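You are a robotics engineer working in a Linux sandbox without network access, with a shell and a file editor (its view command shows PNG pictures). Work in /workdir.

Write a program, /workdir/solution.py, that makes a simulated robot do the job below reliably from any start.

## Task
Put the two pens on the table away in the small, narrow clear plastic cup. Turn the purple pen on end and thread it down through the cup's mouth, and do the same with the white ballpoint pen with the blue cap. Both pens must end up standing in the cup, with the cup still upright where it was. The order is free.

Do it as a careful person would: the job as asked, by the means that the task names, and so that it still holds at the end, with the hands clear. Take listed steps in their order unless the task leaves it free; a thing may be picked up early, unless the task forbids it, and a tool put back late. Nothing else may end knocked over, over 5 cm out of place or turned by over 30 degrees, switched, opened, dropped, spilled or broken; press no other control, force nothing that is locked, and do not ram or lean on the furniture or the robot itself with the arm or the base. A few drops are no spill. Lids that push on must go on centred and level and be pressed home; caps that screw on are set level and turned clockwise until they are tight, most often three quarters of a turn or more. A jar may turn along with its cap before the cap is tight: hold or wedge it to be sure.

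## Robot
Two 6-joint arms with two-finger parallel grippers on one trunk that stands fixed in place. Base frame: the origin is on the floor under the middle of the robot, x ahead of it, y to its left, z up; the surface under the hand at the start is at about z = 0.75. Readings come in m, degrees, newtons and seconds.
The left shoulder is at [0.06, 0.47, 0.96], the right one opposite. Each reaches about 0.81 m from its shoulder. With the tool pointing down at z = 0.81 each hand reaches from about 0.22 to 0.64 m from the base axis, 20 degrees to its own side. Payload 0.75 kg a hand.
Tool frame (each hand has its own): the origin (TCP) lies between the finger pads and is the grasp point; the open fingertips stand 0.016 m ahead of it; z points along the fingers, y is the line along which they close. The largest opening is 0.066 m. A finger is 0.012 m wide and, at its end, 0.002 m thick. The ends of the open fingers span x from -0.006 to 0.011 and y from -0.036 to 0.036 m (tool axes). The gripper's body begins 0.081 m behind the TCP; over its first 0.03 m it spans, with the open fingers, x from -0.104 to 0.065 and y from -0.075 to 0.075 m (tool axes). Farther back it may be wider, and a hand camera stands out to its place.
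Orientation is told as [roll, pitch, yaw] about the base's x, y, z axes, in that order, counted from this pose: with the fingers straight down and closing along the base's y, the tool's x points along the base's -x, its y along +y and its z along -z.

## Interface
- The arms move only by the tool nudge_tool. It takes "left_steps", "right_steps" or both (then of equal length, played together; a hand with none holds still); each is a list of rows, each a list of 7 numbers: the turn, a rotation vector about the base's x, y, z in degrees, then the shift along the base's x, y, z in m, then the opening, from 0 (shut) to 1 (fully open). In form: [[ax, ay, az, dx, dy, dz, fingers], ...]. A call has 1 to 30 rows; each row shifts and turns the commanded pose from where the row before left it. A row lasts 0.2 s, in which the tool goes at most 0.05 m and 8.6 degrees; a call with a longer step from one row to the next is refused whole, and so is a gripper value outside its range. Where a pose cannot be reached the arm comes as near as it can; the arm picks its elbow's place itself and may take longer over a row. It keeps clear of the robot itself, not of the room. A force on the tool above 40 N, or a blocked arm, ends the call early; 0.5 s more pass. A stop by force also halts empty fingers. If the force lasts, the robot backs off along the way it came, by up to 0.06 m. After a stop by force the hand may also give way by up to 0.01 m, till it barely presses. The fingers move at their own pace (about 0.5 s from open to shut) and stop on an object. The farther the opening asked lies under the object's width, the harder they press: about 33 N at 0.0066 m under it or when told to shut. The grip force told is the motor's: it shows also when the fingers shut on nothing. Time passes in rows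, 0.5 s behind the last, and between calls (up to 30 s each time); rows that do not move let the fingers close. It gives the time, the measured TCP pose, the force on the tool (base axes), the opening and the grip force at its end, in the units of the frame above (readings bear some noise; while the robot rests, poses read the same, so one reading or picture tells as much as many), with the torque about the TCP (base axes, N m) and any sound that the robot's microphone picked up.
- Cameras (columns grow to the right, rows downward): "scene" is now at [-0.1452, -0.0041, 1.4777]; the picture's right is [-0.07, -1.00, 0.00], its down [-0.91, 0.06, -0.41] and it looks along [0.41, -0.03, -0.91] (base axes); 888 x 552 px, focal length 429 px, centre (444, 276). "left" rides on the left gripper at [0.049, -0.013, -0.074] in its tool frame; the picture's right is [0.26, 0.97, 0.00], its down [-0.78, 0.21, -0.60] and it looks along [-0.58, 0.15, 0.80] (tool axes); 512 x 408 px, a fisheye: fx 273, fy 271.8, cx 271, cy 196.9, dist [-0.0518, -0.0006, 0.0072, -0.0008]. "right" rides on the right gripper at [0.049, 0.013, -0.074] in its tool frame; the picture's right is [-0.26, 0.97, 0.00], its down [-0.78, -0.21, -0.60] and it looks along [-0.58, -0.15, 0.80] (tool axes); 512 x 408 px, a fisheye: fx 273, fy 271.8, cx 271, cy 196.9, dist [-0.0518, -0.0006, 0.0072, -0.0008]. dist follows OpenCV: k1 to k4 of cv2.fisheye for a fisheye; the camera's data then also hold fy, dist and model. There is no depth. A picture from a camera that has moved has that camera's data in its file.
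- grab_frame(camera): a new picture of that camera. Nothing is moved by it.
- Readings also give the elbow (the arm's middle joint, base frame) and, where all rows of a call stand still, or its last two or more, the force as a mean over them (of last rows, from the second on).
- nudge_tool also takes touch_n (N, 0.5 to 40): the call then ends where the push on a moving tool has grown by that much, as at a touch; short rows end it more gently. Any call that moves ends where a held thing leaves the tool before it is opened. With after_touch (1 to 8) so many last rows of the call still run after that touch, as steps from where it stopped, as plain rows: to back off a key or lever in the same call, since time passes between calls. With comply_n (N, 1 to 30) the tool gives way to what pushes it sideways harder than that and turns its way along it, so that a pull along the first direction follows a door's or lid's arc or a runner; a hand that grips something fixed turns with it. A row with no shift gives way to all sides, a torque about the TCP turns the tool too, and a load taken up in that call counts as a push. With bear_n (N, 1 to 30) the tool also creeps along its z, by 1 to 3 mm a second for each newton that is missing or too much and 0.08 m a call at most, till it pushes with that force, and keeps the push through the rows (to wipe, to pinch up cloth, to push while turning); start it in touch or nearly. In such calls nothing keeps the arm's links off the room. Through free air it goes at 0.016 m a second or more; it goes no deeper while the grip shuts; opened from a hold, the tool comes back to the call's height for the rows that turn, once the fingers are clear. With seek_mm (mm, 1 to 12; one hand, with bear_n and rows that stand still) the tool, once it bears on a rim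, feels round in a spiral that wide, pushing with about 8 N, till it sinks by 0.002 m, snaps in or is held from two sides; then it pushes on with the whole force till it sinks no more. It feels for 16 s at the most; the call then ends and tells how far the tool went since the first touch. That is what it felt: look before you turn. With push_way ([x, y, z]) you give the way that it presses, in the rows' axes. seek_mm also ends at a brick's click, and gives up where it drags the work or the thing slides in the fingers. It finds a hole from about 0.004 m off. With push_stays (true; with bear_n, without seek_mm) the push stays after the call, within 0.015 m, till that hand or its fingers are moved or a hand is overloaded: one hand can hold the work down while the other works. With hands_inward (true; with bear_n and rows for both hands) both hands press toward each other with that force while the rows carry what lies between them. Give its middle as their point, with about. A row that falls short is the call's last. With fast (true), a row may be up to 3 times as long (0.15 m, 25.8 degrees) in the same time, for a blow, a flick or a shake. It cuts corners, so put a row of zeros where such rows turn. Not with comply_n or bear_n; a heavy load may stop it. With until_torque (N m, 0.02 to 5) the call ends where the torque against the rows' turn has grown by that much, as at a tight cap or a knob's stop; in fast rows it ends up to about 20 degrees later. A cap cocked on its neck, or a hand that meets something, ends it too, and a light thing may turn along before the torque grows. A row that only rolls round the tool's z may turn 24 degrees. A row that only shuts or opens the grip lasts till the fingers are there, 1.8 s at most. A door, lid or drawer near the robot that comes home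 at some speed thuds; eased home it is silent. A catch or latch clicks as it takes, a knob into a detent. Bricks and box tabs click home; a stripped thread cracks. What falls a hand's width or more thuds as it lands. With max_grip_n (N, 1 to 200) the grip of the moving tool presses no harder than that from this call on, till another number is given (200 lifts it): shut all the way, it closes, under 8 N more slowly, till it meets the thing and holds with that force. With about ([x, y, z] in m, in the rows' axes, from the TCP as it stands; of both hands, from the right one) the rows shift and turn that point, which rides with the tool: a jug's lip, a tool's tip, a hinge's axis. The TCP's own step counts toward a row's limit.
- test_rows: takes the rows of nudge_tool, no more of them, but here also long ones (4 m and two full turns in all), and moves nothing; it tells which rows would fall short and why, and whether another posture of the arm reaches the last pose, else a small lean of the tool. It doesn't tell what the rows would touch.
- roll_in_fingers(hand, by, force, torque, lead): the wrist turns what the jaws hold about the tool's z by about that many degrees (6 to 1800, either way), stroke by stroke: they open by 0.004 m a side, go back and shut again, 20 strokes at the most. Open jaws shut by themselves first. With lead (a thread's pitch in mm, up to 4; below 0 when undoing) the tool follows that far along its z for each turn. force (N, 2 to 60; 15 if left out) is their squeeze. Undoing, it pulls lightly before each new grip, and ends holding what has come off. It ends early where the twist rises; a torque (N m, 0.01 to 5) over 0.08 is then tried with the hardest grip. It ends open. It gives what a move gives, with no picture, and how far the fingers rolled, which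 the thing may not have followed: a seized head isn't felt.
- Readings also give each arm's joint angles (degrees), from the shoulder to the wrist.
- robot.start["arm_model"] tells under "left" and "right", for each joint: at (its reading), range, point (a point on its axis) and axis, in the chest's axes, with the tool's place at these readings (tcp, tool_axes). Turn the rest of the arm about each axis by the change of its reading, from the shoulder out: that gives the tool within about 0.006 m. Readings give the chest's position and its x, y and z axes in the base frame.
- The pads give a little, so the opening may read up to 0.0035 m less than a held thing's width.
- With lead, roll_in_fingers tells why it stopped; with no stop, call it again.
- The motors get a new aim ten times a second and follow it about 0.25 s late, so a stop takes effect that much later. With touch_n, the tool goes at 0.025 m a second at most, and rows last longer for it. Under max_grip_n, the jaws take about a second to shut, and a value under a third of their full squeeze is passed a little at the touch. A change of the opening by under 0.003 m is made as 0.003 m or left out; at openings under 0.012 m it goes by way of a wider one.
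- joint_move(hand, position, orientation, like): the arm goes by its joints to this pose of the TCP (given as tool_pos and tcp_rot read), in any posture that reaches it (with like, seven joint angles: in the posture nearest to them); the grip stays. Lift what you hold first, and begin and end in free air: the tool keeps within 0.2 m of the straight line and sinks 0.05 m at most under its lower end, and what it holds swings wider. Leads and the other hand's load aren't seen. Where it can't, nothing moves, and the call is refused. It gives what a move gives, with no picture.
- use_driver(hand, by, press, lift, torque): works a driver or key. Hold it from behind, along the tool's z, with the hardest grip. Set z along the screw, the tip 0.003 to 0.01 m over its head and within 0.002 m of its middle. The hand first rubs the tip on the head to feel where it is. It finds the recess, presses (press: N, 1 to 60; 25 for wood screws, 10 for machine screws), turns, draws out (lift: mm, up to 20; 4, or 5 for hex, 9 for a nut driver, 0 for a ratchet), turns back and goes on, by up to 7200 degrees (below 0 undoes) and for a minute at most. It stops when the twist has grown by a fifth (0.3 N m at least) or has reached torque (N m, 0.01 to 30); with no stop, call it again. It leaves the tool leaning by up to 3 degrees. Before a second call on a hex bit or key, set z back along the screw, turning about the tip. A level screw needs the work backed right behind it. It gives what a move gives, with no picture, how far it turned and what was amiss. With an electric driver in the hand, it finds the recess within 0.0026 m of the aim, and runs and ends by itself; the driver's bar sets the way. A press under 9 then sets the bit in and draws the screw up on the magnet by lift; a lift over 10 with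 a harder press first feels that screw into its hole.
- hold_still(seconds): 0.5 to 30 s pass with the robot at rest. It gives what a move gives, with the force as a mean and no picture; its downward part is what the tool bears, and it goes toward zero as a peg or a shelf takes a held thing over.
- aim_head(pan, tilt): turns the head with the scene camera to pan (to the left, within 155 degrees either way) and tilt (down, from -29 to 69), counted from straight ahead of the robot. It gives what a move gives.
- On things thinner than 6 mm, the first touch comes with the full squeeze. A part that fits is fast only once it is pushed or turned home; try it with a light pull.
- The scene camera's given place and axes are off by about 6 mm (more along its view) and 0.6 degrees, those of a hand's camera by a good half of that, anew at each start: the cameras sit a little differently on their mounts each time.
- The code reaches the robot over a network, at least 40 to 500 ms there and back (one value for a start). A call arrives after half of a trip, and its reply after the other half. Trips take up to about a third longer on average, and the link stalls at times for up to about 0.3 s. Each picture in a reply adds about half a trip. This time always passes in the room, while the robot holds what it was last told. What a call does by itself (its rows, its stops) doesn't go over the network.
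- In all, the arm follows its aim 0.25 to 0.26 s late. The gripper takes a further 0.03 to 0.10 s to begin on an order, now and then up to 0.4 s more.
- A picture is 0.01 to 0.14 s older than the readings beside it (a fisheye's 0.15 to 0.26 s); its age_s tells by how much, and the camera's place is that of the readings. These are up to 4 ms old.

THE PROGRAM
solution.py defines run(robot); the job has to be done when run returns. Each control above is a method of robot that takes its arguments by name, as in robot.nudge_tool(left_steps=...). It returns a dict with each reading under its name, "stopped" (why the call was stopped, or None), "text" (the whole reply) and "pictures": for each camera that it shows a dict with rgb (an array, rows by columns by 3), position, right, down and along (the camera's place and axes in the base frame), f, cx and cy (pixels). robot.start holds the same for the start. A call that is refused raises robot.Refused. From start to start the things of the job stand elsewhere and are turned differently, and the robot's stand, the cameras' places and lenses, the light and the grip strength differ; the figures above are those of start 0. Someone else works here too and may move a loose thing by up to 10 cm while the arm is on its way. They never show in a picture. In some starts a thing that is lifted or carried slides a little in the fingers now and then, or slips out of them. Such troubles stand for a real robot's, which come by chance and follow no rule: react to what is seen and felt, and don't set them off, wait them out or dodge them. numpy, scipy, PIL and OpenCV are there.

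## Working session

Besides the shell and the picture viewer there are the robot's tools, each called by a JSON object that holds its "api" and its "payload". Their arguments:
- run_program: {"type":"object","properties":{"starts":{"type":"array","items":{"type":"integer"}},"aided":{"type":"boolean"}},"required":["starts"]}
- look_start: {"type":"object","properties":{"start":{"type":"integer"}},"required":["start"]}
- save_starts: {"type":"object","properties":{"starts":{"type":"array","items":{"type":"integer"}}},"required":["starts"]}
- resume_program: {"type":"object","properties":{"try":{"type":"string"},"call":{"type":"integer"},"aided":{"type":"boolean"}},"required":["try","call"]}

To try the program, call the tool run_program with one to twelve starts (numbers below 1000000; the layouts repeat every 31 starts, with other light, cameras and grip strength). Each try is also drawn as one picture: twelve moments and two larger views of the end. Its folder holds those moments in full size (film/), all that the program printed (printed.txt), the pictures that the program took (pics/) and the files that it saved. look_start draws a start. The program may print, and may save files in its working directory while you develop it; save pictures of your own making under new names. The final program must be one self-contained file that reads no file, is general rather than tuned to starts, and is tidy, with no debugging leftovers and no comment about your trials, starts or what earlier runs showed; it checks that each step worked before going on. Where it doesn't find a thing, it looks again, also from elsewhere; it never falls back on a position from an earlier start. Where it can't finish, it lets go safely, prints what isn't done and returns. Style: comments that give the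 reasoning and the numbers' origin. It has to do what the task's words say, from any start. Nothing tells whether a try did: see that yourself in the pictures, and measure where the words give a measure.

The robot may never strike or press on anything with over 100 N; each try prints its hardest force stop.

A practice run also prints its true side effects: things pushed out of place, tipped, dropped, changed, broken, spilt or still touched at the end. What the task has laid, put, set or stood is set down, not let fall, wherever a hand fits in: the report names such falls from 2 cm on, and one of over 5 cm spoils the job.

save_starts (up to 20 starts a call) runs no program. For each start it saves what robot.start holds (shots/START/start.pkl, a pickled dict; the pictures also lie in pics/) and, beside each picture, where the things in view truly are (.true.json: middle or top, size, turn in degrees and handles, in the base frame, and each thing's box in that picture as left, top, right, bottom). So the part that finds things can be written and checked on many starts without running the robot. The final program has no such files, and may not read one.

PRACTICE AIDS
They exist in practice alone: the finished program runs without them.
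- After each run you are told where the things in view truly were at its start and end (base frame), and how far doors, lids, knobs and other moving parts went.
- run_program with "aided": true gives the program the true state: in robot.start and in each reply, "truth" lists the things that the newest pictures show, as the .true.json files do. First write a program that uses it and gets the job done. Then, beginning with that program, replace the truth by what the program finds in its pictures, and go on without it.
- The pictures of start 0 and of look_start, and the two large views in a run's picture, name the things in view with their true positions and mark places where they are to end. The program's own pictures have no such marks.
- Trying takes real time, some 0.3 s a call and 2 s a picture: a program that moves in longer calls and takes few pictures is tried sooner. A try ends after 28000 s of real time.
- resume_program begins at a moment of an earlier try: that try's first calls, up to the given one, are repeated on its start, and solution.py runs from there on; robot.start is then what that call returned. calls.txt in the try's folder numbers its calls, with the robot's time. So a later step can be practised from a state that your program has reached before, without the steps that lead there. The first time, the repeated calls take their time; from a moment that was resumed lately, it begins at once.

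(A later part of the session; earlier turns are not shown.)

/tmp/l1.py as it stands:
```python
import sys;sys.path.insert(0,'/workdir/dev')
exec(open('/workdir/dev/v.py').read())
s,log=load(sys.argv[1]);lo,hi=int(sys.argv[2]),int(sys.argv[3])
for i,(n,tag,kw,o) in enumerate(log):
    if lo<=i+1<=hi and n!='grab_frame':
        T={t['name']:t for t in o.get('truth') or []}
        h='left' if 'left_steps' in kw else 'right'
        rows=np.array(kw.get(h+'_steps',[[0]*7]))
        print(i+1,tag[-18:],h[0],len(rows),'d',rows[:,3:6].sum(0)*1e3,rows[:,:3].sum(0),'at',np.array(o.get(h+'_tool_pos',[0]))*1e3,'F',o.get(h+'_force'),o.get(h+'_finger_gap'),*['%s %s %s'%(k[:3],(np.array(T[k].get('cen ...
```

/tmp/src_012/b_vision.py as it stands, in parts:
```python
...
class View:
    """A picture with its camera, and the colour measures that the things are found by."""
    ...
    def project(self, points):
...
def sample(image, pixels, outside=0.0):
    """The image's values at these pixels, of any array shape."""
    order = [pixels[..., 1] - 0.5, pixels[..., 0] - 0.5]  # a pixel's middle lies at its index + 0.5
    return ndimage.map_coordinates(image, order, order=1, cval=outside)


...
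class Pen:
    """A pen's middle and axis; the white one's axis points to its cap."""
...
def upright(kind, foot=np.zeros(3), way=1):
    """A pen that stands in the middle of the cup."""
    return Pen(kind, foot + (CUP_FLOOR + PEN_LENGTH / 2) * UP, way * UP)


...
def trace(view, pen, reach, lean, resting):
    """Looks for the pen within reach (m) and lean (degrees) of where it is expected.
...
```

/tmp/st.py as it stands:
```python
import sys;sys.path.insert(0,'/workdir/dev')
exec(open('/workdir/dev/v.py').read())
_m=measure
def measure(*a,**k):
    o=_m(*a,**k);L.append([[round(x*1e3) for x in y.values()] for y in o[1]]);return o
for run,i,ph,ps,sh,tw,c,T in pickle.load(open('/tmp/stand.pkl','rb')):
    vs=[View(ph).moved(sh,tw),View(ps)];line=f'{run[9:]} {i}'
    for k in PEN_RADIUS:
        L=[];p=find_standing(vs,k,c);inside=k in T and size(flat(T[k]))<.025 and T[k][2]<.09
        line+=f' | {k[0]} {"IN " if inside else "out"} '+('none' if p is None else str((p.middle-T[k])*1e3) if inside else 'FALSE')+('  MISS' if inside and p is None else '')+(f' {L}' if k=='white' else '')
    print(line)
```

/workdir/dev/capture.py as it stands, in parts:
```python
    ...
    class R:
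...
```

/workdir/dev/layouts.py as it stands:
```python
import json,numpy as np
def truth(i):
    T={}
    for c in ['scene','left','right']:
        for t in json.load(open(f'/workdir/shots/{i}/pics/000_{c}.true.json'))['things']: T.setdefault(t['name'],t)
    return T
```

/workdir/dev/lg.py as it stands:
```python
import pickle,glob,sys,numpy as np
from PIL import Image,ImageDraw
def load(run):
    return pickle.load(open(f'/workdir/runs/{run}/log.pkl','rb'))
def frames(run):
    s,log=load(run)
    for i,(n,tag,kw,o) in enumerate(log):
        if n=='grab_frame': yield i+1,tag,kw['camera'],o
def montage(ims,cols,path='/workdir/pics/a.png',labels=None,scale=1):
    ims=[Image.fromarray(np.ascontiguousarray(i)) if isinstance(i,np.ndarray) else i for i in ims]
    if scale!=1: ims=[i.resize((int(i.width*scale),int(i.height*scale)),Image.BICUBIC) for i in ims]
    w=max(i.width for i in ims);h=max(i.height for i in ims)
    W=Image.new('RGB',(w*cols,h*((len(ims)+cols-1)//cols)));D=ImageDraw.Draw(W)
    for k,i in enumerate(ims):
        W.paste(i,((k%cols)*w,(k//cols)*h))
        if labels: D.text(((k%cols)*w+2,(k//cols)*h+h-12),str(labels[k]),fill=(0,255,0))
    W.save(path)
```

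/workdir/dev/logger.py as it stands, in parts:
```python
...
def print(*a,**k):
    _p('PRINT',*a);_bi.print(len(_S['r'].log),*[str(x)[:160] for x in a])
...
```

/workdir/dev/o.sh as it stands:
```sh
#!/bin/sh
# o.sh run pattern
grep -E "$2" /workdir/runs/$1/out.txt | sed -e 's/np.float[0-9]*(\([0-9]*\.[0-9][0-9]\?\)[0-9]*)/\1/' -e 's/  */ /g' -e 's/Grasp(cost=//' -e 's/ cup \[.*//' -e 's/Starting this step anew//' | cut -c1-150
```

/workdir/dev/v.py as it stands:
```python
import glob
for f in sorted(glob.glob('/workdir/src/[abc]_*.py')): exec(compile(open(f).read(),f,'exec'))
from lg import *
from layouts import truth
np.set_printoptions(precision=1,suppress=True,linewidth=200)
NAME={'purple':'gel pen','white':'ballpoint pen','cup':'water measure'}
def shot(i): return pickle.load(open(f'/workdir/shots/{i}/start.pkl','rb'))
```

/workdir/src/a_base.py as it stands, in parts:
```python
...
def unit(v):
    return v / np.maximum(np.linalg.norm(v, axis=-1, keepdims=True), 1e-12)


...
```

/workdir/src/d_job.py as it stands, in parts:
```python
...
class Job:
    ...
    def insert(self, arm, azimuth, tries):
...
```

```bash
cd /workdir && for r in 6 9 13 18; do echo == $r; dev/o.sh 015_start$r "hand find|\] cup.*0.(32|04)$|second" | cut -c1-110|head -7; done; echo == 8; dev/o.sh 015_start8 "PRINT|find_standing|anchor|\] cup|second|hand find" | cut -c1-140; echo == 16;  dev/o.sh 015_start16 "PRINT|find_standing|anchor|second|see_held|thread" | tail -22| cut -c1-140; python3 /tmp/l1.py 015_start16 92 104 | cut -c1-130
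```

```text
== 6
[4] cup 0.82 [591.8 -7.4] 0.32
[7] cup 0.80 [585. 1.5] 0.32
[7] cup 0.81 [591.8 -7.4] 0.04
[63] cup 0.78 [590.2 -8.2] 0.32
[66] hand find purple [464.8 -69.7]
[91] second [-4.6 4.4] [-7.1 1.9 13.4] [2.3 2.3] az 65
== 9
[4] cup 0.78 [568.8 31.1] 0.32
[7] cup 0.74 [600.8 12.6] 0.32
[7] cup 0.78 [568.9 31.1] 0.04
[61] cup 0.76 [568.5 31.1] 0.32
[64] hand find purple None
[67] hand find purple [ 565.8 -208.2]
[96] second [-6.1 2.9] [-8.7 0.3 11.1] [2.3 2.3] az 63
== 13
[4] cup 0.85 [528.8 -54.8] 0.32
[7] cup 0.67 [517.7 -37.3] 0.32
[7] cup 0.84 [528.8 -54.8] 0.04
[64] cup 0.80 [527.3 -54.9] 0.32
[67] hand find purple [339.8 -38.7]
[89] cup 0.80 [527.5 -54.9] 0.32
[114] cup 0.80 [527.3 -55. ] 0.32
== 18
[4] cup 0.81 [504.7 -15.5] 0.32
[7] cup 0.74 [478.9 -4.2] 0.32
[7] cup 0.80 [504.7 -15.5] 0.04
[62] cup 0.76 [504.5 -15.5] 0.32
[65] hand find purple [ 363.8 -171.3]
[90] second [ 4.5 -1.6] [ 4.5 -4.1 13.2] [0. 2.3] az 70
== 8
[4] cup 0.55 [330.1 104.4] 0.32
[7] cup 0.24 [494. -33.1] 0.32
[7] cup 0.23 [488.9 -15.6] 0.04
[10] cup 0.69 [333.6 87.7] 0.32
[10] cup 0.56 [330.2 104.4] 0.04
[13] cup 0.59 [330.3 104.5] 0.14
[33] cup 0.60 [330.2 104.4] 0.14
[35] anchor 0.69 [-2.1 3.5 -1.4] [-0.5 1. 0. ]
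[38] see_held white tip [ 0.6 -34.6 188.1] lean [ 0.6 -8.6] dtip [-4.4 -0.6 9.3] [[48, 60], [45, 90]] ERR [ 0.3 -0.4 1.8]
[43] see_held white tip [ 0.6 -16.3 125.7] lean [ -0.6 -10.2] dtip [-0.2 1.1 -2.4] [[48, 45], [42, 96]] ERR [-0.1 -0. -0.9]
[47] see_held white tip [ 0.5 -8.2 91.7] lean [ -0.6 -10.1] dtip [ 0.8 -0.2 0.1] [[45, 78], [39, 99]] ERR [0.7 0.3 0.1]
[53] thread white tip [ 0.6 -2. 59.1] lean [ -0.6 -10.5] dtip [ 0.6 0. -0.3] [[45, 87], [42, 99]] ERR [ 0.9 -0. -0.6]
[66] find_standing white tip [ 0.3 18.5 3.5] lean [ -0.3 -24.8] dtip [ 0.3 18.5 0. ] [[0, 36], [0, 78]] ERR [-0.1 3.7 -3. ]
[66] find_standing white tip [ 0.8 15.3 3.5] lean [ -0.5 -23. ] dtip [ 0.8 15.3 0. ] [[39, 90], [0, 99]] ERR [ 0.2 2.3 -2.2]
[68] cup 0.60 [329.6 104.5] 0.32
[68] cup 0.62 [329.6 104.4] 0.015
[71] hand find purple [ 453.1 -133.3]
[73] cup 0.60 [329.9 104.5] 0.14
[90] cup 0.61 [329.8 104.4] 0.14
[92] anchor 0.64 [-1.1 3.4 -0.9] [-0.6 1.4 0.2]
[94] find_standing white tip [ 8.6 15.7 3.5] lean [ -6.3 -23.1] dtip [ 8.6 15.7 0. ] [[0, 66], [0, 81]] ERR [ 1.3 2.7 -2.6]
[94] find_standing white tip [ 0.5 15.5 3.5] lean [ 0.2 -23.5] dtip [ 0.5 15.5 0. ] [[42, 90], [0, 99]] ERR [ 0.8 2. -2.4]
[94] second [-6.1 1.4] [-8.7 -1.2 11.8] [2.3 2.3] az 89
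[97] see_held purple tip [-20.6 31.5 184.3] lean [3.8 0.7] dtip [-4.2 -0. 2.9] [[111], [132]] ERR [ 3.2 -0.6 -3.4]
[102] see_held purple tip [-11.4 13.9 126.5] lean [2.9 2.9] dtip [0.7 0.3 1.2] [[141], [132]] ERR [ 4.2 0.6 -2.2]
[106] see_held purple tip [-6.1 1.2 91.4] lean [3. 2.7] dtip [-1.3 -0.2 -0.6] [[144], [132]] ERR [ 1.7 -0.5 -2.3]
[112] thread purple tip [-6.2 -0.9 58. ] lean [2.8 3.2] dtip [-0.6 -1. 0. ] [[144], [135]] ERR [ 1.3 -0.8 -1.7]
[124] find_standing white tip [-0. 0. 3.5] lean [ 0. -0.] dtip [-0. 0. -0.] [] ERR [-3. 15. 2.]
[124] find_standing white tip [12.2 -3.5 3.5] lean [-7.5 -3.7] dtip [12.2 -3.5 0. ] [[42, 0]] ERR [-0.2 6.8 1.2]
[124] find_standing purple tip [-6.8 -1.9 3.5] lean [-0.4 0.9] dtip [-6.8 -1.9 -0. ] [[120], [129]] ERR [ 1.6 -0.7 -0. ]
[126] cup 0.57 [329.8 104. ] 0.32
[126] cup 0.55 [329.8 104. ] 0.015
[129] hand find white None
[132] hand find white None
[135] hand find white None
[138] hand find white None
[140] anchor 0.64 [-1.1 1.6 -0.8] [-0.2 1. -0. ]
[142] find_standing purple tip [-6.3 -1.5 3.5] lean [-1. 0.8] dtip [-6.3 -1.5 0. ] [[123], [129]] ERR [ 1.4 -0.5 -0. ]
[142] find_standing white tip [-0. 0. 3.5] lean [ 0. -0.] dtip [-0. 0. 0.] [] ERR [-3. 15. 2.]
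[142] find_standing white tip [11.7 -1.8 3.5] lean [-7.8 -3.8] dtip [11.7 -1.8 0. ] [[39, 0]] ERR [-1.1 8.4 1.2]
[143] PRINT : no pen is seen where a hand can take it
[144] cup 0.56 [329.5 104. ] 0.32
[144] cup 0.56 [329.5 104. ] 0.015
[147] hand find white None
[150] hand find white None
[153] hand find white None
[156] hand find white None
[158] anchor 0.54 [-2.8 -5.3 3. ] [1.6 0.4 0.2]
[160] find_standing purple tip [-8.8 -1.9 3.5] lean [-0.6 0.9] dtip [-8.8 -1.9 -0. ] [[144], [135]] ERR [-0.6 -0.8 -0. ]
[160] find_standing white tip [-0. 0. 3.5] lean [ 0. -0.] dtip [-0. 0. -0.] [] ERR [-3. 15. 2.]
[160] find_standing white tip [ 0. -0. 3.5] lean [-0. 0.] dtip [ 0. -0. 0.] [] ERR [-3. 15. 2.]
[161] PRINT : no pen is seen where a hand can take it
[162] cup 0.56 [329.5 104. ] 0.32
[162] cup 0.55 [329.6 104. ] 0.015
[165] hand find white None
[168] hand find white None
[171] hand find white None
[174] hand find white None
[176] anchor 0.52 [0.1 0.4 4.9] [-0.2 2. 0.1]
[178] find_standing purple tip [-7.2 -1.6 3.5] lean [-0.1 1. ] dtip [-7.2 -1.6 -0. ] [[132], [132]] ERR [ 1.6 -0.4 -0. ]
[178] find_standing white tip [-0. 0. 3.5] lean [0. 0.] dtip [-0. 0. -0.] [] ERR [-3. 15. 2.]
[178] find_standing white tip [ 8.4 -7.1 3.5] lean [-3.7 -0.9] dtip [ 8.4 -7.1 0. ] [[45, 0]] ERR [0.8 6.8 1.8]
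[179] PRINT : no pen is seen where a hand can take it
[179] PRINT The purple pen stands in the cup.
[179] PRINT Not done: the white pen is not seen in the cup.
== 16
[65] find_standing white tip [ 6.5 14.4 3.5] lean [ -5.8 -21.5] dtip [ 6.5 14.4 0. ] [[0, 99], [0, 96]] ERR [ 2.7 3. -2.9]
[96] anchor 0.67 [ 2.9 4.7 -3.7] [-0.3 0.7 1.6]
[98] find_standing white tip [ 7.6 15.5 3.5] lean [ -9.7 -21.5] dtip [ 7.6 15.5 0. ] [[0, 39], [0, 54]] ERR [-0.8 4.4 -3.5]
[98] find_standing white tip [ 5.4 12.3 3.5] lean [ -7.3 -20. ] dtip [ 5.4 12.3 0. ] [[39, 93], [0, 96]] ERR [-0.2 2.5 -2.5]
[98] second [-3.3 4.4] [-7.7 2.1 19.1] [4.6 2.3] az 63
[99] PRINT : right arm: out of reach
[103] PRINT right arm: out of reach
[109] anchor 0.43 [ 2.2 5.3 -0.6] [-0.4 1.7 1.4]
[111] anchor 0.72 [ 9.2 3. -4. ] [0.6 0.4 1.9]
[113] find_standing white tip [ 5.5 14.9 3.5] lean [ -9.2 -20.8] dtip [ 5.5 14.9 0. ] [[0, 36], [0, 42]] ERR [-2.3 4.4 -3.1]
[113] find_standing white tip [ 7.1 11.3 3.5] lean [ -9.4 -19.1] dtip [ 7.1 11.3 0. ] [[33, 93], [0, 96]] ERR [-1. 2.7 -2.5]
[113] second [-3.3 4.4] [-7.8 2.1 19. ] [4.6 2.3] az 57
[116] see_held purple tip [ 7.3 34.7 147.2] lean [8.5 3.4] dtip [ 0.9 0.2 -21.7] [[120], [129]] ERR [ 0.9 -1.1 -5.2]
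[121] see_held purple tip [ 3.3 28.9 161.6] lean [ 1.5 -1.7] dtip [ 2.9 10.2 17.8] [[123], [132]] ERR [ 2.2 -1.3 0. ]
[125] see_held purple tip [ 1.9 6.4 99.3] lean [3.8 2. ] dtip [1.1 1.2 1.1] [[132], [132]] ERR [ 1.7 -1.1 -1.4]
[129] see_held purple tip [-2.4 6.4 88.6] lean [3.5 2. ] dtip [0.2 1. 0. ] [[132], [135]] ERR [ 1. -1.1 -3.1]
[135] thread purple tip [-1.4 6.7 62.9] lean [2.3 1.5] dtip [2.5 1.5 0.8] [[129], [138]] ERR [ 0.5 -0.4 -3.7]
[147] find_standing white tip [-0. 0. 3.5] lean [ 0. -0.] dtip [-0. 0. 0.] [] ERR [ 6. 15. 0.]
[147] find_standing white tip [ 3.9 -6.4 3.5] lean [-7.8 -7.2] dtip [ 3.9 -6.4 0. ] [[0, 93], [0, 99]] ERR [ 0.3 -0.4 -1.2]
[147] find_standing purple tip [-2.6 7.4 3.5] lean [0.6 0. ] dtip [-2.6 7.4 0. ] [[141], [144]] ERR [ 0.1 0.4 -0. ]
[150] PRINT The purple pen stands in the cup.
[150] PRINT The white pen stands in the cup.
92 _pk2/pick/glide r 8 d [  1.7   2.  116.9] [ 0.5 -0.5 -0.3] at [408.1 -36.6 872.4] F [-4.4, -6.4, -3.5] 0.0156 gel [363 -77 863]
93 bring/travel/sweep r 29 d [124.8 -17.9 175. ] [ 90.3 -26.5  -1.9] at [ 538.4  -47.  1037.6] F [17.0, 10.9, -3.6] 0.0156 gel [54
95 hored/travel/sweep l 15 d [ 147.7 -307.3  -70. ] [-11.1 -24.  -47.4] at [475.1 167.4 938.9] F [-11.4, 7.8, 0.7] 0.0659 gel [542
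99 _up/steer/go/glide r 8 d [ 60.4 137.8   5.4] [-2.   3.6 -0.8] at [ 595.4   82.1 1054.7] F [-13.7, -7.8, 1.7] 0.0156 gel [594  8
100 y/back_off/fingers l 3 d [0. 0. 0.] [0. 0. 0.] at [476.1 166.4 939.4] F [-7.1, 4.7, 1.4] 0.0659 gel [595  87 993] 87 bal [582 
101 way/back_off/glide l 10 d [-7.4 12.8 78.1] [-0.8 -1.2  0.4] at [467.5 175.3 998.7] F [1.0, -0.8, -7.8] 0.0659 gel [595  87 993
102 /park/travel/sweep l 14 d [-140.2  294.6   -8.1] [11.  25.3 47.1] at [ 329.9  471.  1010. ] F [13.2, -1.0, 0.9] 0.0659 gel [59
103 /park/travel/sweep r 28 d [-265.4 -552.1  -44.7] [-44.5  62.8 -54.5] at [ 588.6   77.  1115.7] F [8.1, 1.8, -8.6] 0.0156 gel [
104 /park/travel/sweep r 26 d [-258.6 -547.  -105.7] [-48.   66.3 -54.4] at [ 325.7 -476.1 1047.9] F [13.1, 1.4, 3.7] 0.0156 gel [
```

```bash
cd /workdir && cat dev/picks.py | head -20; python3 dev/picks.py 014_start6 014_start13 015_start13 | cut -c1-200
```

```text
"""picks.py RUN...: one line for each grasp."""
import sys;sys.path.insert(0,'/workdir/dev')
exec(open('/workdir/dev/v.py').read())
for run in sys.argv[1:]:
    s,log=load(run);R=dict(s)
    for i,(n,tag,kw,o) in enumerate(log):
        R.update(o)
        if tag.endswith('pick/fingers'):
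            h='left' if 'left_steps' in kw else 'right';a=Arm(None,h,R);o2=log[i+1][3]
            pens=[t for t in o.get('truth') or [] if 'pen' in t['name'] and 'centre' in t]
            txt=''
            if pens:
                t=min(pens,key=lambda t:size(a.place-t['centre']));t2=[x for x in o2['truth'] if x['name']==t['name']]
                txt=f"{t['name'][:3]} in tool {a.axes.T@(t['centre']-a.place)*1e3} tilt {t['tilt']}"+(f" then {(np.array(t2[0]['centre'])-t['centre'])*1e3} {t2[0]['tilt']}" if t2 and 'centre' in t2[0] else '')
            print(run[9:],i+1,h[0],'z %.1f Fz %.0f gap %.1f grip %.0f'%(a.place[2]*1e3,log[i-2][3][h+'_force'][2],a.gap*1e3,o[h+'_gripper_force']),txt,(o2.get('stopped') or '')[8:17],o2.get(h+'_gripper_force'))
6 42 l z 766.1 Fz 6 gap 9.1 grip 21 bal in tool [57.1 -2.2 20.7] tilt 0 then [-12.   5.   0.] 0 in row 7  17.9
6 69 r z 767.6 Fz 6 gap 9.1 grip 21 bal in tool [53.3 -1.1 22.1] tilt 0 then [-1. -1. 90.] 2  20.6
6 106 l z 765.2 Fz 4 gap 9.1 grip 21 bal in tool [57.6 -6.6 20.7] tilt 0 then [  0.  -2. 102.] 1  21.3
6 167 r z 767.2 Fz 6 gap 15.6 grip 21 gel in tool [58.2  6.1 20.3] tilt 0 then [ 2.  0. 96.] 8  19.8
13 33 l z 766.7 Fz 8 gap 9.3 grip 20 bal in tool [53.3  3.1 21.4] tilt 0 then [-13.   0.   0.] 0 in row 7  16.8
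13 59 l z 766.5 Fz 7 gap 9.2 grip 22 bal in tool [51.2  5.  20.4] tilt 0 then [  3.  -1. 100.] 0  21.4
13 103 r z 762.0 Fz 8 gap 9.2 grip 22 bal in tool [58.3  1.7 27. ] tilt 0 then [ 0.  1. 93.] 19  20.2
13 169 r z 764.2 Fz 5 gap 15.6 grip 20 gel in tool [58.9  3.6 17.9] tilt 0 then [ 0.  0. 99.] 1  20.1
13 23 l z 766.4 Fz 6 gap 9.2 grip 21 bal in tool [52.2  4.8 20.6] tilt 0 then [  3.  -1. 100.] 0  21.5
13 84 r z 764.3 Fz 6 gap 15.5 grip 21 gel in tool [60.8  5.2 18.5] tilt 1 then [15.  3.  0.] 120 in row 7  14.1
13 109 r z 764.4 Fz 9 gap 15.5 grip 21 gel in tool [55.   4.1 25.7] tilt 119 then [  5. -16.   0.] 120 in row 8  25.4
13 131 r z 764.6 Fz 5 gap 15.6 grip 21 gel in tool [58.6  5.7 27.1] tilt 121 then [ 1. -5.  0.] 120 in row 7  21.8
13 156 r z 764.7 Fz 7 gap 15.6 grip 20 gel in tool [58.4  3.  18.2] tilt 121 then [-1.  1. 98.] 122  19.9
```

```bash
cd /workdir && python3 - <<'E'
import sys;sys.path.insert(0,'/workdir/dev')
exec(open('/workdir/dev/v.py').read())
s,log=load('015_start16')
for i in (98,102):
    n,tag,kw,o=log[i];t=o['text'];print(i+1,o['stopped'],o['right_joint angles'],t[t.index('chest axes'):][60:900].replace('\n',' | '))
E
python3 /tmp/l1.py 015_start16 104 126 | cut -c1-130; cat /tmp/f1.py; python3 /tmp/f1.py 015_start8 122 160 && echo drawn
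```

```text
99 None [40.1, 61.9, 0.0, 17.5, 43.8, 33.8, -41.3] 0]] | head pan, tilt: [0.1, 50.0]
103 None [40.2, 59.8, 0.0, 12.8, 41.3, 35.3, -38.7] 0]] | head pan, tilt: [0.1, 50.0]
104 /park/travel/sweep r 26 d [-258.6 -547.  -105.7] [-48.   66.3 -54.4] at [ 325.7 -476.1 1047.9] F [13.1, 1.4, 3.7] 0.0156 gel [
106 bring/travel/sweep r 29 d [194.9 424.5  48.4] [ 62.2 -64.1  34.5] at [ 515.5  -54.1 1092.5] F [-11.5, -11.5, -0.1] 0.0156 gel 
108 hored/travel/sweep l 14 d [ 186.1 -277.7  -60. ] [-16.4 -23.3 -64.4] at [511.6 197.9 949.7] F [-14.1, 7.1, 0.4] 0.0659 gel [ 5
110 hored/travel/sweep l 11 d [-66.3 -69.6  20. ] [ 1.  -1.1 36. ] at [447.9 125.2 953.6] F [10.4, -10.0, -1.3] 0.0659 gel [ 527  
114 _up/steer/go/glide r 8 d [ 82.1 138.2 -34.5] [-3.6  6.4  0.3] at [ 601.3   86.6 1047.7] F [-15.6, -8.6, 1.1] 0.0156 gel [601  
117 _up/steer/go/glide r 4 d [-13.7  -4.1  32.6] [ 1.1 -3.8  0.5] at [ 591.3   85.3 1055.6] F [27.6, 18.5, -2.4] 0.0156 gel [596  
118 _up/steer/go/glide r 6 d [ -7.  -24.8  -8.6] [ 2.5 -2.4 -0.4] at [ 581.3   63.1 1051. ] F [18.4, 14.6, -8.3] 0.0156 gel [588  
119 _up/steer/go/glide r 5 d [  3.1   7.1 -41.4] [-1.9  2.3 -0.1] at [ 581.9   63.9 1043.8] F [-1.9, -1.2, 1.8] 0.0156 gel [588  7
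122 _up/steer/go/glide r 11 d [  2.6 -17.3 -73.2] [-4.4  3.6  0.6] at [582.6  48.1 970.5] F [0.9, 3.2, 4.2] 0.0156 gel [586  57 91
123 _up/steer/go/glide r 6 d [ 4.3  1.7 36. ] [ 2.3 -2.5 -0.6] at [586.   49.5 981.8] F [-6.7, -6.7, -1.0] 0.0156 gel [590  59 923
126 _up/steer/go/glide r 3 d [ -6.8   0.4 -11.6] [-0.4  0.5  0.4] at [582.6  49.4 973.2] F [11.5, 9.3, -5.1] 0.0156 gel [587  59 9
import sys;sys.path.insert(0,'/workdir/dev')
exec(open('/workdir/dev/v.py').read())
run=sys.argv[1];lo,hi=int(sys.argv[2]),int(sys.argv[3])
ims=[];lab=[]
s,log=load(run)
cup=None
for i,(n,tag,kw,o) in enumerate(log):
    for t in o.get('truth') or []:
        if t['name']=='water measure' and 'centre' in t: cup=np.array(t['centre'])
    if n=='grab_frame' and lo<=i+1<=hi:
        v=View(o['pictures'][kw['camera']]);c=v.project(cup+[0,0,.04]).astype(int)
        h=70 if kw['camera']=='scene' else 140
        im=Image.fromarray(o['pictures'][kw['camera']]['rgb']).crop((c[0]-h*3//4,c[1]-h,c[0]+h*3//4,c[1]+h)).resize((300,400),Image.BICUBIC)
        ims.append(im);lab.append(f'{i+1} {kw["camera"]}')
montage(ims,6,labels=lab)
drawn
```

View /workdir/pics/a.png

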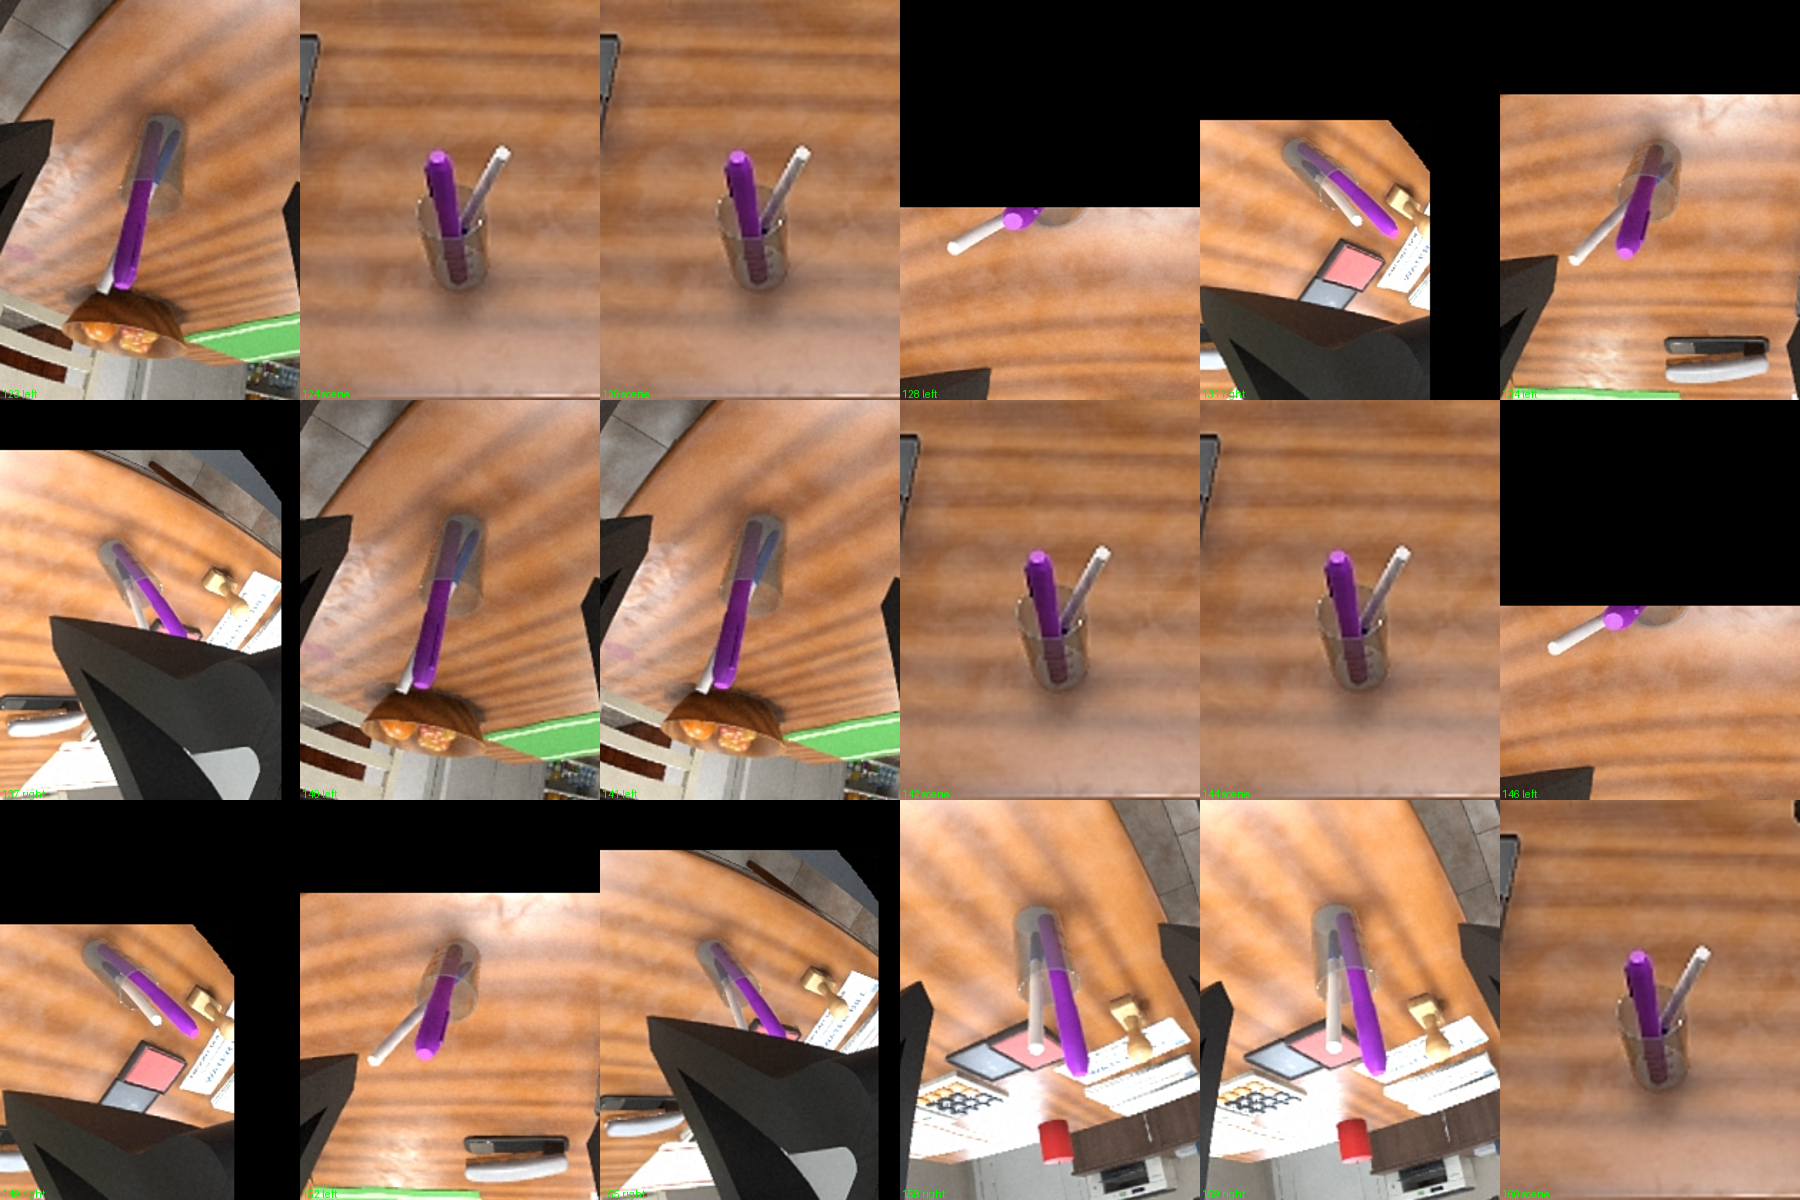

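```bash
cd /workdir && python3 - <<'E'
import sys;sys.path.insert(0,'/workdir/dev')
exec(open('/workdir/dev/v.py').read())
s,log=load('015_start16')
for i in (98,102):
    n,tag,kw,o=log[i];t=o['text'];k=t.index('out of reach');print(i+1,t[max(0,k-300):k+500].replace('\n',' | '),'\n')
E
```

```text
99 ool_pos: [0.5954, 0.0821, 1.0547] | right_tcp_rot: [12.9, -75.6, 50.2] | right_force: [-13.7, -7.8, 1.7] | right_torque: [0.31, -0.12, -0.21] | right_finger_gap: 0.0156 | right_gripper_force: 18.3 | right_joint angles: [40.1, 61.9, 0.0, 17.5, 43.8, 33.8, -41.3] | right_elbow: [0.2842, -0.2809, 1.0492] | right hand out of reach, approached as far as the arm can: row 7 (row 7: the arm is stretched; short by 0.003 m and 0.0 degrees) | right joints allow a turn about the tool's z of: [210.0, -140.0] | chest position: [-0.0001, 0.0001, 0.96] | chest axes: [[1.0, 0.0, 0.0], [0.0, 1.0, 0.0], [0.0, 0.0, 1.0]] | head pan, tilt: [0.1, 50.0] 

103  | right_tool_pos: [0.5886, 0.077, 1.1157] | right_tcp_rot: [6.1, -80.3, 56.8] | right_force: [8.1, 1.8, -8.6] | right_torque: [-0.41, 0.14, 0.25] | right_finger_gap: 0.0156 | right_gripper_force: 18.3 | right_joint angles: [40.2, 59.8, 0.0, 12.8, 41.3, 35.3, -38.7] | right_elbow: [0.281, -0.283, 1.059] | right hand out of reach, approached as far as the arm can: row 4 (row 4: the arm is stretched; short by 0.019 m and 1.0 degrees) | right joints allow a turn about the tool's z of: [210.0, -140.0] | chest position: [-0.0001, 0.0001, 0.96] | chest axes: [[1.0, 0.0, 0.0], [0.0, 1.0, 0.0], [0.0, 0.0, 1.0]] | head pan, tilt: [0.1, 50.0] 
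```

```bash
cd /workdir && cat dev/capture.py dev/st.py; ls cap | wc -l
```

```text
"""capture.py RUN...: replays a run's own program on its log and stores the arguments of measure() with the truth."""
import sys,pickle,os,inspect,numpy as np,tempfile
NAME={'purple':'gel pen','white':'ballpoint pen','cup':'water measure'}
for run in sys.argv[1:]:
    d='/workdir/runs/'+run
    out=f'/workdir/cap/{run}.pkl'
    if os.path.exists(out): continue
    start,log=pickle.load(open(d+'/log.pkl','rb'))
    src=open(d+'/solution.py').read().split('import pickle as _pk')[0]
    G={'print':lambda *a:None};exec(compile(src,'sol','exec'),G)
    class R:
        Refused=type('Refused',(Exception,),{})
        def __init__(s): s.start=start;s.i=0;s.T={}
        def __getattr__(s,n):
            def f(**kw):
                m,tag,k,o=log[s.i];s.i+=1
                assert m==n,(s.i,m,n)
                for t in o.get('truth') or []: s.T[t['name']]=t
                return o
            return f
    r=R();job=G['Job'](r);cases=[];m0=G['measure']
    def measure(views,e,reach,lean,resting=False,lying=False):
        resting=resting or lying
        o=m0(views,e,reach,lean,resting)
        who=inspect.stack(0)[1].function;arm=next((a for a in job.arms.values() if a.held),None)
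        cases.append(dict(run=run,call=r.i,who=who,views=[(v.lens,v.position,v.axes) for v in views],pen=(e.kind,e.middle,e.axis),reach=reach,lean=lean,resting=resting,
            cup=job.cup,T=dict(r.T),tool=arm and (arm.place,arm.axes),old=(o[0].middle.copy(),o[0].axis.copy(),o[1])))
        return o
    G['measure']=measure
    try: job.do()
    except Exception as e: print(run,'replay ended',repr(e)[:80])
    pickle.dump(cases,open(out,'wb'));print(run,len(cases),r.i,len(log))
"""find_standing on all captured views of the cup (also with a pen in hand: then only the other kind)."""
import sys;sys.path.insert(0,'/workdir/dev')
exec(open('/workdir/dev/v.py').read())
from multiprocessing import Pool
src=open('/workdir/src/b_vision.py').read();exec(src[src.index('def find_standing'):].replace("        pen.middle = pen.middle - cup","        L.append([round(x*1e3) for x in shown])\n        pen.middle = pen.middle - cup"))
def one(f):
    global L
    done=set();out=[]
    for c in pickle.load(open(f,'rb')):
        if len(c['views'])<2 or c['who'] in('see_held','thread') or c['call'] in done or len(done)>3: continue
        done.add(c['call']);views=[]
        for lens,p,a in c['views']:
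            v=View(lens);v.position,v.axes=p,a;views.append(v)
        cup=np.array(c['T'][NAME['cup']].get('centre',[0,0,0]));cup[2]=.75;line=f"{c['run']} {c['call']}"
        for k in PEN_RADIUS:
            t=np.array(c['T'].get(NAME[k],{}).get('centre',[0,0,0]))-cup;inside=size(flat(t))<.025 and t[2]<.09
            L=[];p=find_standing(views,k,c['cup'])
            line+=f' | {k[0]} {"IN " if inside else "out"} '+('none' if p is None else '%.1f'%(size(p.middle-t)*1e3) if inside else 'FALSE')+(' MISS' if inside and p is None else '')+f' {L}'
        out.append(line)
    return '\n'.join(out)
if __name__=='__main__': print('\n'.join(Pool(2).map(one,[f for f in sorted(glob.glob('/workdir/cap/*.pkl')) if len(sys.argv)<2 or sys.argv[1] in f])))
26
```

```bash
cd /workdir && sed -i 's/    r=R();job=/    R.log=property(lambda s:log[:s.i])\n    r=R();job=/' dev/capture.py && python3 - <<'E'
s=open('/workdir/dev/capture.py').read()
s=s.replace("    r=R();job=G['Job'](r);","""    r=R();job=G['Job'](r)
    full=open(d+'/solution.py').read()
    if '# test only' in full: G.update(_S={'j':job},_p=lambda *a:None);exec(full[full.index('# test only'):],G)
    """)
open('/workdir/dev/capture.py','w').write(s)
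E
(python3 dev/capture.py 014_start6 014_start9 015_start6 015_start8 015_start9 & python3 dev/capture.py 014_start13 015_start13 015_start16 015_start18; wait); sed -i 's/len(done)>3/len(done)>6/' dev/st.py; python3 dev/st.py > /tmp/st0.txt; grep -cE "IN" /tmp/st0.txt; grep -E "MISS|FALSE" /tmp/st0.txt; grep 015 /tmp/st0.txt
```

```text
014_start13 39 207 207
015_start13 33 196 196
015_start16 27 150 150
015_start18 23 125 125
014_start6 39 207 207
014_start9 33 175 175
015_start6 24 128 128
015_start8 32 179 179
015_start9 24 131 131
124
011_start71 115 | p IN  1.7 [[72, 72]] | w IN  none MISS [[0, 0], [0, 0]]
015_start8 124 | p IN  1.8 [[72, 72]] | w IN  none MISS [[0, 0], [0, 0]]
015_start8 142 | p IN  1.5 [[72, 72]] | w IN  none MISS [[0, 0], [0, 0]]
015_start8 160 | p IN  1.0 [[72, 75]] | w IN  none MISS [[0, 0], [0, 0]]
015_start8 178 | p IN  1.7 [[75, 72]] | w IN  none MISS [[0, 0], [0, 0]]
015_start13 62 | p out none [[0, 0]] | w IN  2.6 [[12, 12], [75, 75]]
015_start13 163 | p out none [[0, 0]] | w IN  2.6 [[15, 12], [72, 75]]
015_start13 193 | p IN  1.6 [[75, 75]] | w IN  2.8 [[6, 15], [72, 75]]
015_start16 65 | p out none [[0, 0]] | w IN  5.0 [[12, 15], [75, 75]]
015_start16 98 | p out none [[0, 0]] | w IN  3.6 [[15, 12], [72, 75]]
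015_start16 113 | p out none [[0, 0]] | w IN  3.8 [[15, 12], [72, 75]]
015_start16 147 | p IN  0.4 [[69, 72]] | w IN  1.3 [[0, 0], [72, 75]]
015_start18 60 | p out none [[0, 0]] | w IN  4.0 [[69, 69], [45, 66]]
015_start18 90 | p out none [[0, 0]] | w IN  4.1 [[66, 69], [27, 75]]
015_start18 122 | p IN  1.9 [[72, 72]] | w IN  3.3 [[66, 69], [0, 0]]
015_start6 61 | p out none [[0, 0]] | w IN  1.9 [[15, 12], [72, 75]]
015_start6 91 | p out none [[0, 0]] | w IN  3.5 [[15, 12], [72, 75]]
015_start6 125 | p IN  0.8 [[72, 72]] | w IN  3.8 [[0, 0], [72, 75]]
015_start8 66 | p out none [[0, 0]] | w IN  3.2 [[15, 12], [72, 75]]
015_start8 94 | p out none [[0, 0]] | w IN  3.3 [[15, 12], [72, 75]]
015_start8 124 | p IN  1.8 [[72, 72]] | w IN  none MISS [[0, 0], [0, 0]]
015_start8 142 | p IN  1.5 [[72, 72]] | w IN  none MISS [[0, 0], [0, 0]]
015_start8 160 | p IN  1.0 [[72, 75]] | w IN  none MISS [[0, 0], [0, 0]]
015_start8 178 | p IN  1.7 [[75, 72]] | w IN  none MISS [[0, 0], [0, 0]]
015_start9 59 | p out none [[0, 0]] | w IN  4.1 [[12, 12], [75, 75]]
015_start9 96 | p out none [[0, 0]] | w IN  3.2 [[15, 12], [72, 75]]
015_start9 128 | p IN  3.5 [[72, 72]] | w IN  2.7 [[0, 0], [72, 72]]
```

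```bash
cd /workdir && cat > /tmp/t.py <<'E'
import sys;sys.path.insert(0,'/workdir/dev')
exec(open('/workdir/dev/v.py').read())
np.set_printoptions(precision=2)
cs=pickle.load(open('cap/015_start8.pkl','rb'))
for call in (124,160):
    c=next(c for c in cs if c['call']==call)
    views=[]
    for lens,p,a in c['views']:
        v=View(lens);v.position,v.axes=p,a;views.append(v)
    pen=Pen('white',c['cup']+[.003,-.0145,.074],np.array([-.1,.37,-1]))
    pts=pen.middle-np.arange(-.01,.072,.008)[:,None]*pen.axis
    for v in views:
        px=v.project(pts);ac=unit(np.cross(pen.axis,pen.middle-v.position))
        print(call,v.lens.get('model'));
        for k in('purple','warm','white','hidden'): print('  ',k,sample(getattr(v,k),px),sample(getattr(v,k),v.project(pts+.009*ac))[-4:],sample(getattr(v,k),v.project(pts-.009*ac))[-4:])
        print('  ',trace(v,pen,.008,5,True)[0],trace(v,pen,.008,5,False)[0],trace(v,upright('white',c['cup'],-1),.024,30,True)[0],trace(v,upright('white',c['cup'],-1),.024,30,False)[0])
E
python3 /tmp/t.py
```

```text
124 fisheye
   purple [ 0.48  0.48  0.49  0.49  0.45  0.48  0.44  0.44  0.41  0.35 -0.2 ] [-0.03 -0.01 -0.01 -0.01] [ 0.43  0.4   0.28 -0.31]
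   warm [-0.02 -0.02 -0.03 -0.02 -0.04 -0.04 -0.04 -0.05 -0.08 -0.05  0.43] [0.12 0.07 0.04 0.03] [-0.05 -0.08 -0.01  0.54]
   white [3.91 3.93 3.87 3.81 3.87 3.79 3.86 3.88 4.04 4.52 3.39] [4.78 5.03 5.22 5.32] [4.18 4.35 4.72 3.26]
   hidden [0. 0. 0. 0. 0. 0. 0. 0. 0. 0. 0.] [0. 0. 0. 0.] [0. 0. 0. 0.]
   {'blue': 0.03, 'white': 0.0} {'blue': 0.0, 'white': 0.021} {'blue': 0.036000000000000004, 'white': 0.0} {'blue': 0.036000000000000004, 'white': 0.018000000000000002}
124 None
   purple [ 0.08  0.06  0.03 -0.   -0.02 -0.01 -0.02 -0.02 -0.03 -0.07 -0.17] [-0.12 -0.07 -0.07 -0.15] [-0.21 -0.2  -0.2  -0.19]
   warm [0.04 0.05 0.06 0.07 0.08 0.07 0.08 0.08 0.08 0.16 0.33] [0.25 0.17 0.17 0.31] [0.4  0.39 0.39 0.36]
   white [4.57 4.67 4.73 4.91 5.08 5.13 5.16 5.22 5.28 5.01 4.6 ] [4.69 4.85 4.94 4.6 ] [4.37 4.36 4.43 4.58]
   hidden [0. 0. 0. 0. 0. 0. 0. 0. 0. 0. 0.] [0. 0. 0. 0.] [0. 0. 0. 0.]
   {'blue': 0.0, 'white': 0.06} {'blue': 0.0, 'white': 0.069} {'blue': 0.0, 'white': 0.0} {'blue': 0.0, 'white': 0.06}
160 fisheye
   purple [-0.02 -0.02 -0.02 -0.02 -0.02 -0.04 -0.06 -0.02  0.    0.    0.01] [-0.11 -0.    0.01  0.01] [-0.02 -0.02 -0.    0.01]
   warm [0.06 0.06 0.05 0.05 0.05 0.07 0.11 0.06 0.14 0.15 0.13] [0.26 0.05 0.15 0.13] [0.07 0.05 0.   0.11]
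   white [5.17 5.3  5.38 5.44 5.46 5.46 5.34 4.99 5.33 5.31 5.34] [4.67 4.62 5.31 5.35] [5.21 5.23 5.61 5.36]
   hidden [0.   0.   0.   0.   0.   0.   0.   0.46 0.   0.   0.  ] [0. 1. 0. 0.] [0. 0. 0. 0.]
   {'blue': 0.0, 'white': 0.078} {'blue': 0.0, 'white': 0.084} {'blue': 0.0, 'white': 0.0} {'blue': 0.0, 'white': 0.0}
160 None
   purple [ 0.07  0.06  0.03 -0.01 -0.02 -0.02 -0.03 -0.04 -0.05 -0.1  -0.17] [-0.09 -0.05 -0.09 -0.16] [-0.2  -0.22 -0.2  -0.19]
   warm [0.04 0.04 0.06 0.08 0.09 0.09 0.1  0.1  0.12 0.23 0.33] [0.2  0.12 0.2  0.32] [0.39 0.4  0.38 0.35]
   white [4.66 4.72 4.76 4.98 5.12 5.15 5.14 5.17 5.1  4.75 4.62] [4.78 5.04 4.83 4.61] [4.39 4.36 4.47 4.63]
   hidden [0. 0. 0. 0. 0. 0. 0. 0. 0. 0. 0.] [0. 0. 0. 0.] [0. 0. 0. 0.]
   {'blue': 0.0, 'white': 0.057} {'blue': 0.0, 'white': 0.063} {'blue': 0.0, 'white': 0.0} {'blue': 0.0, 'white': 0.0}
```

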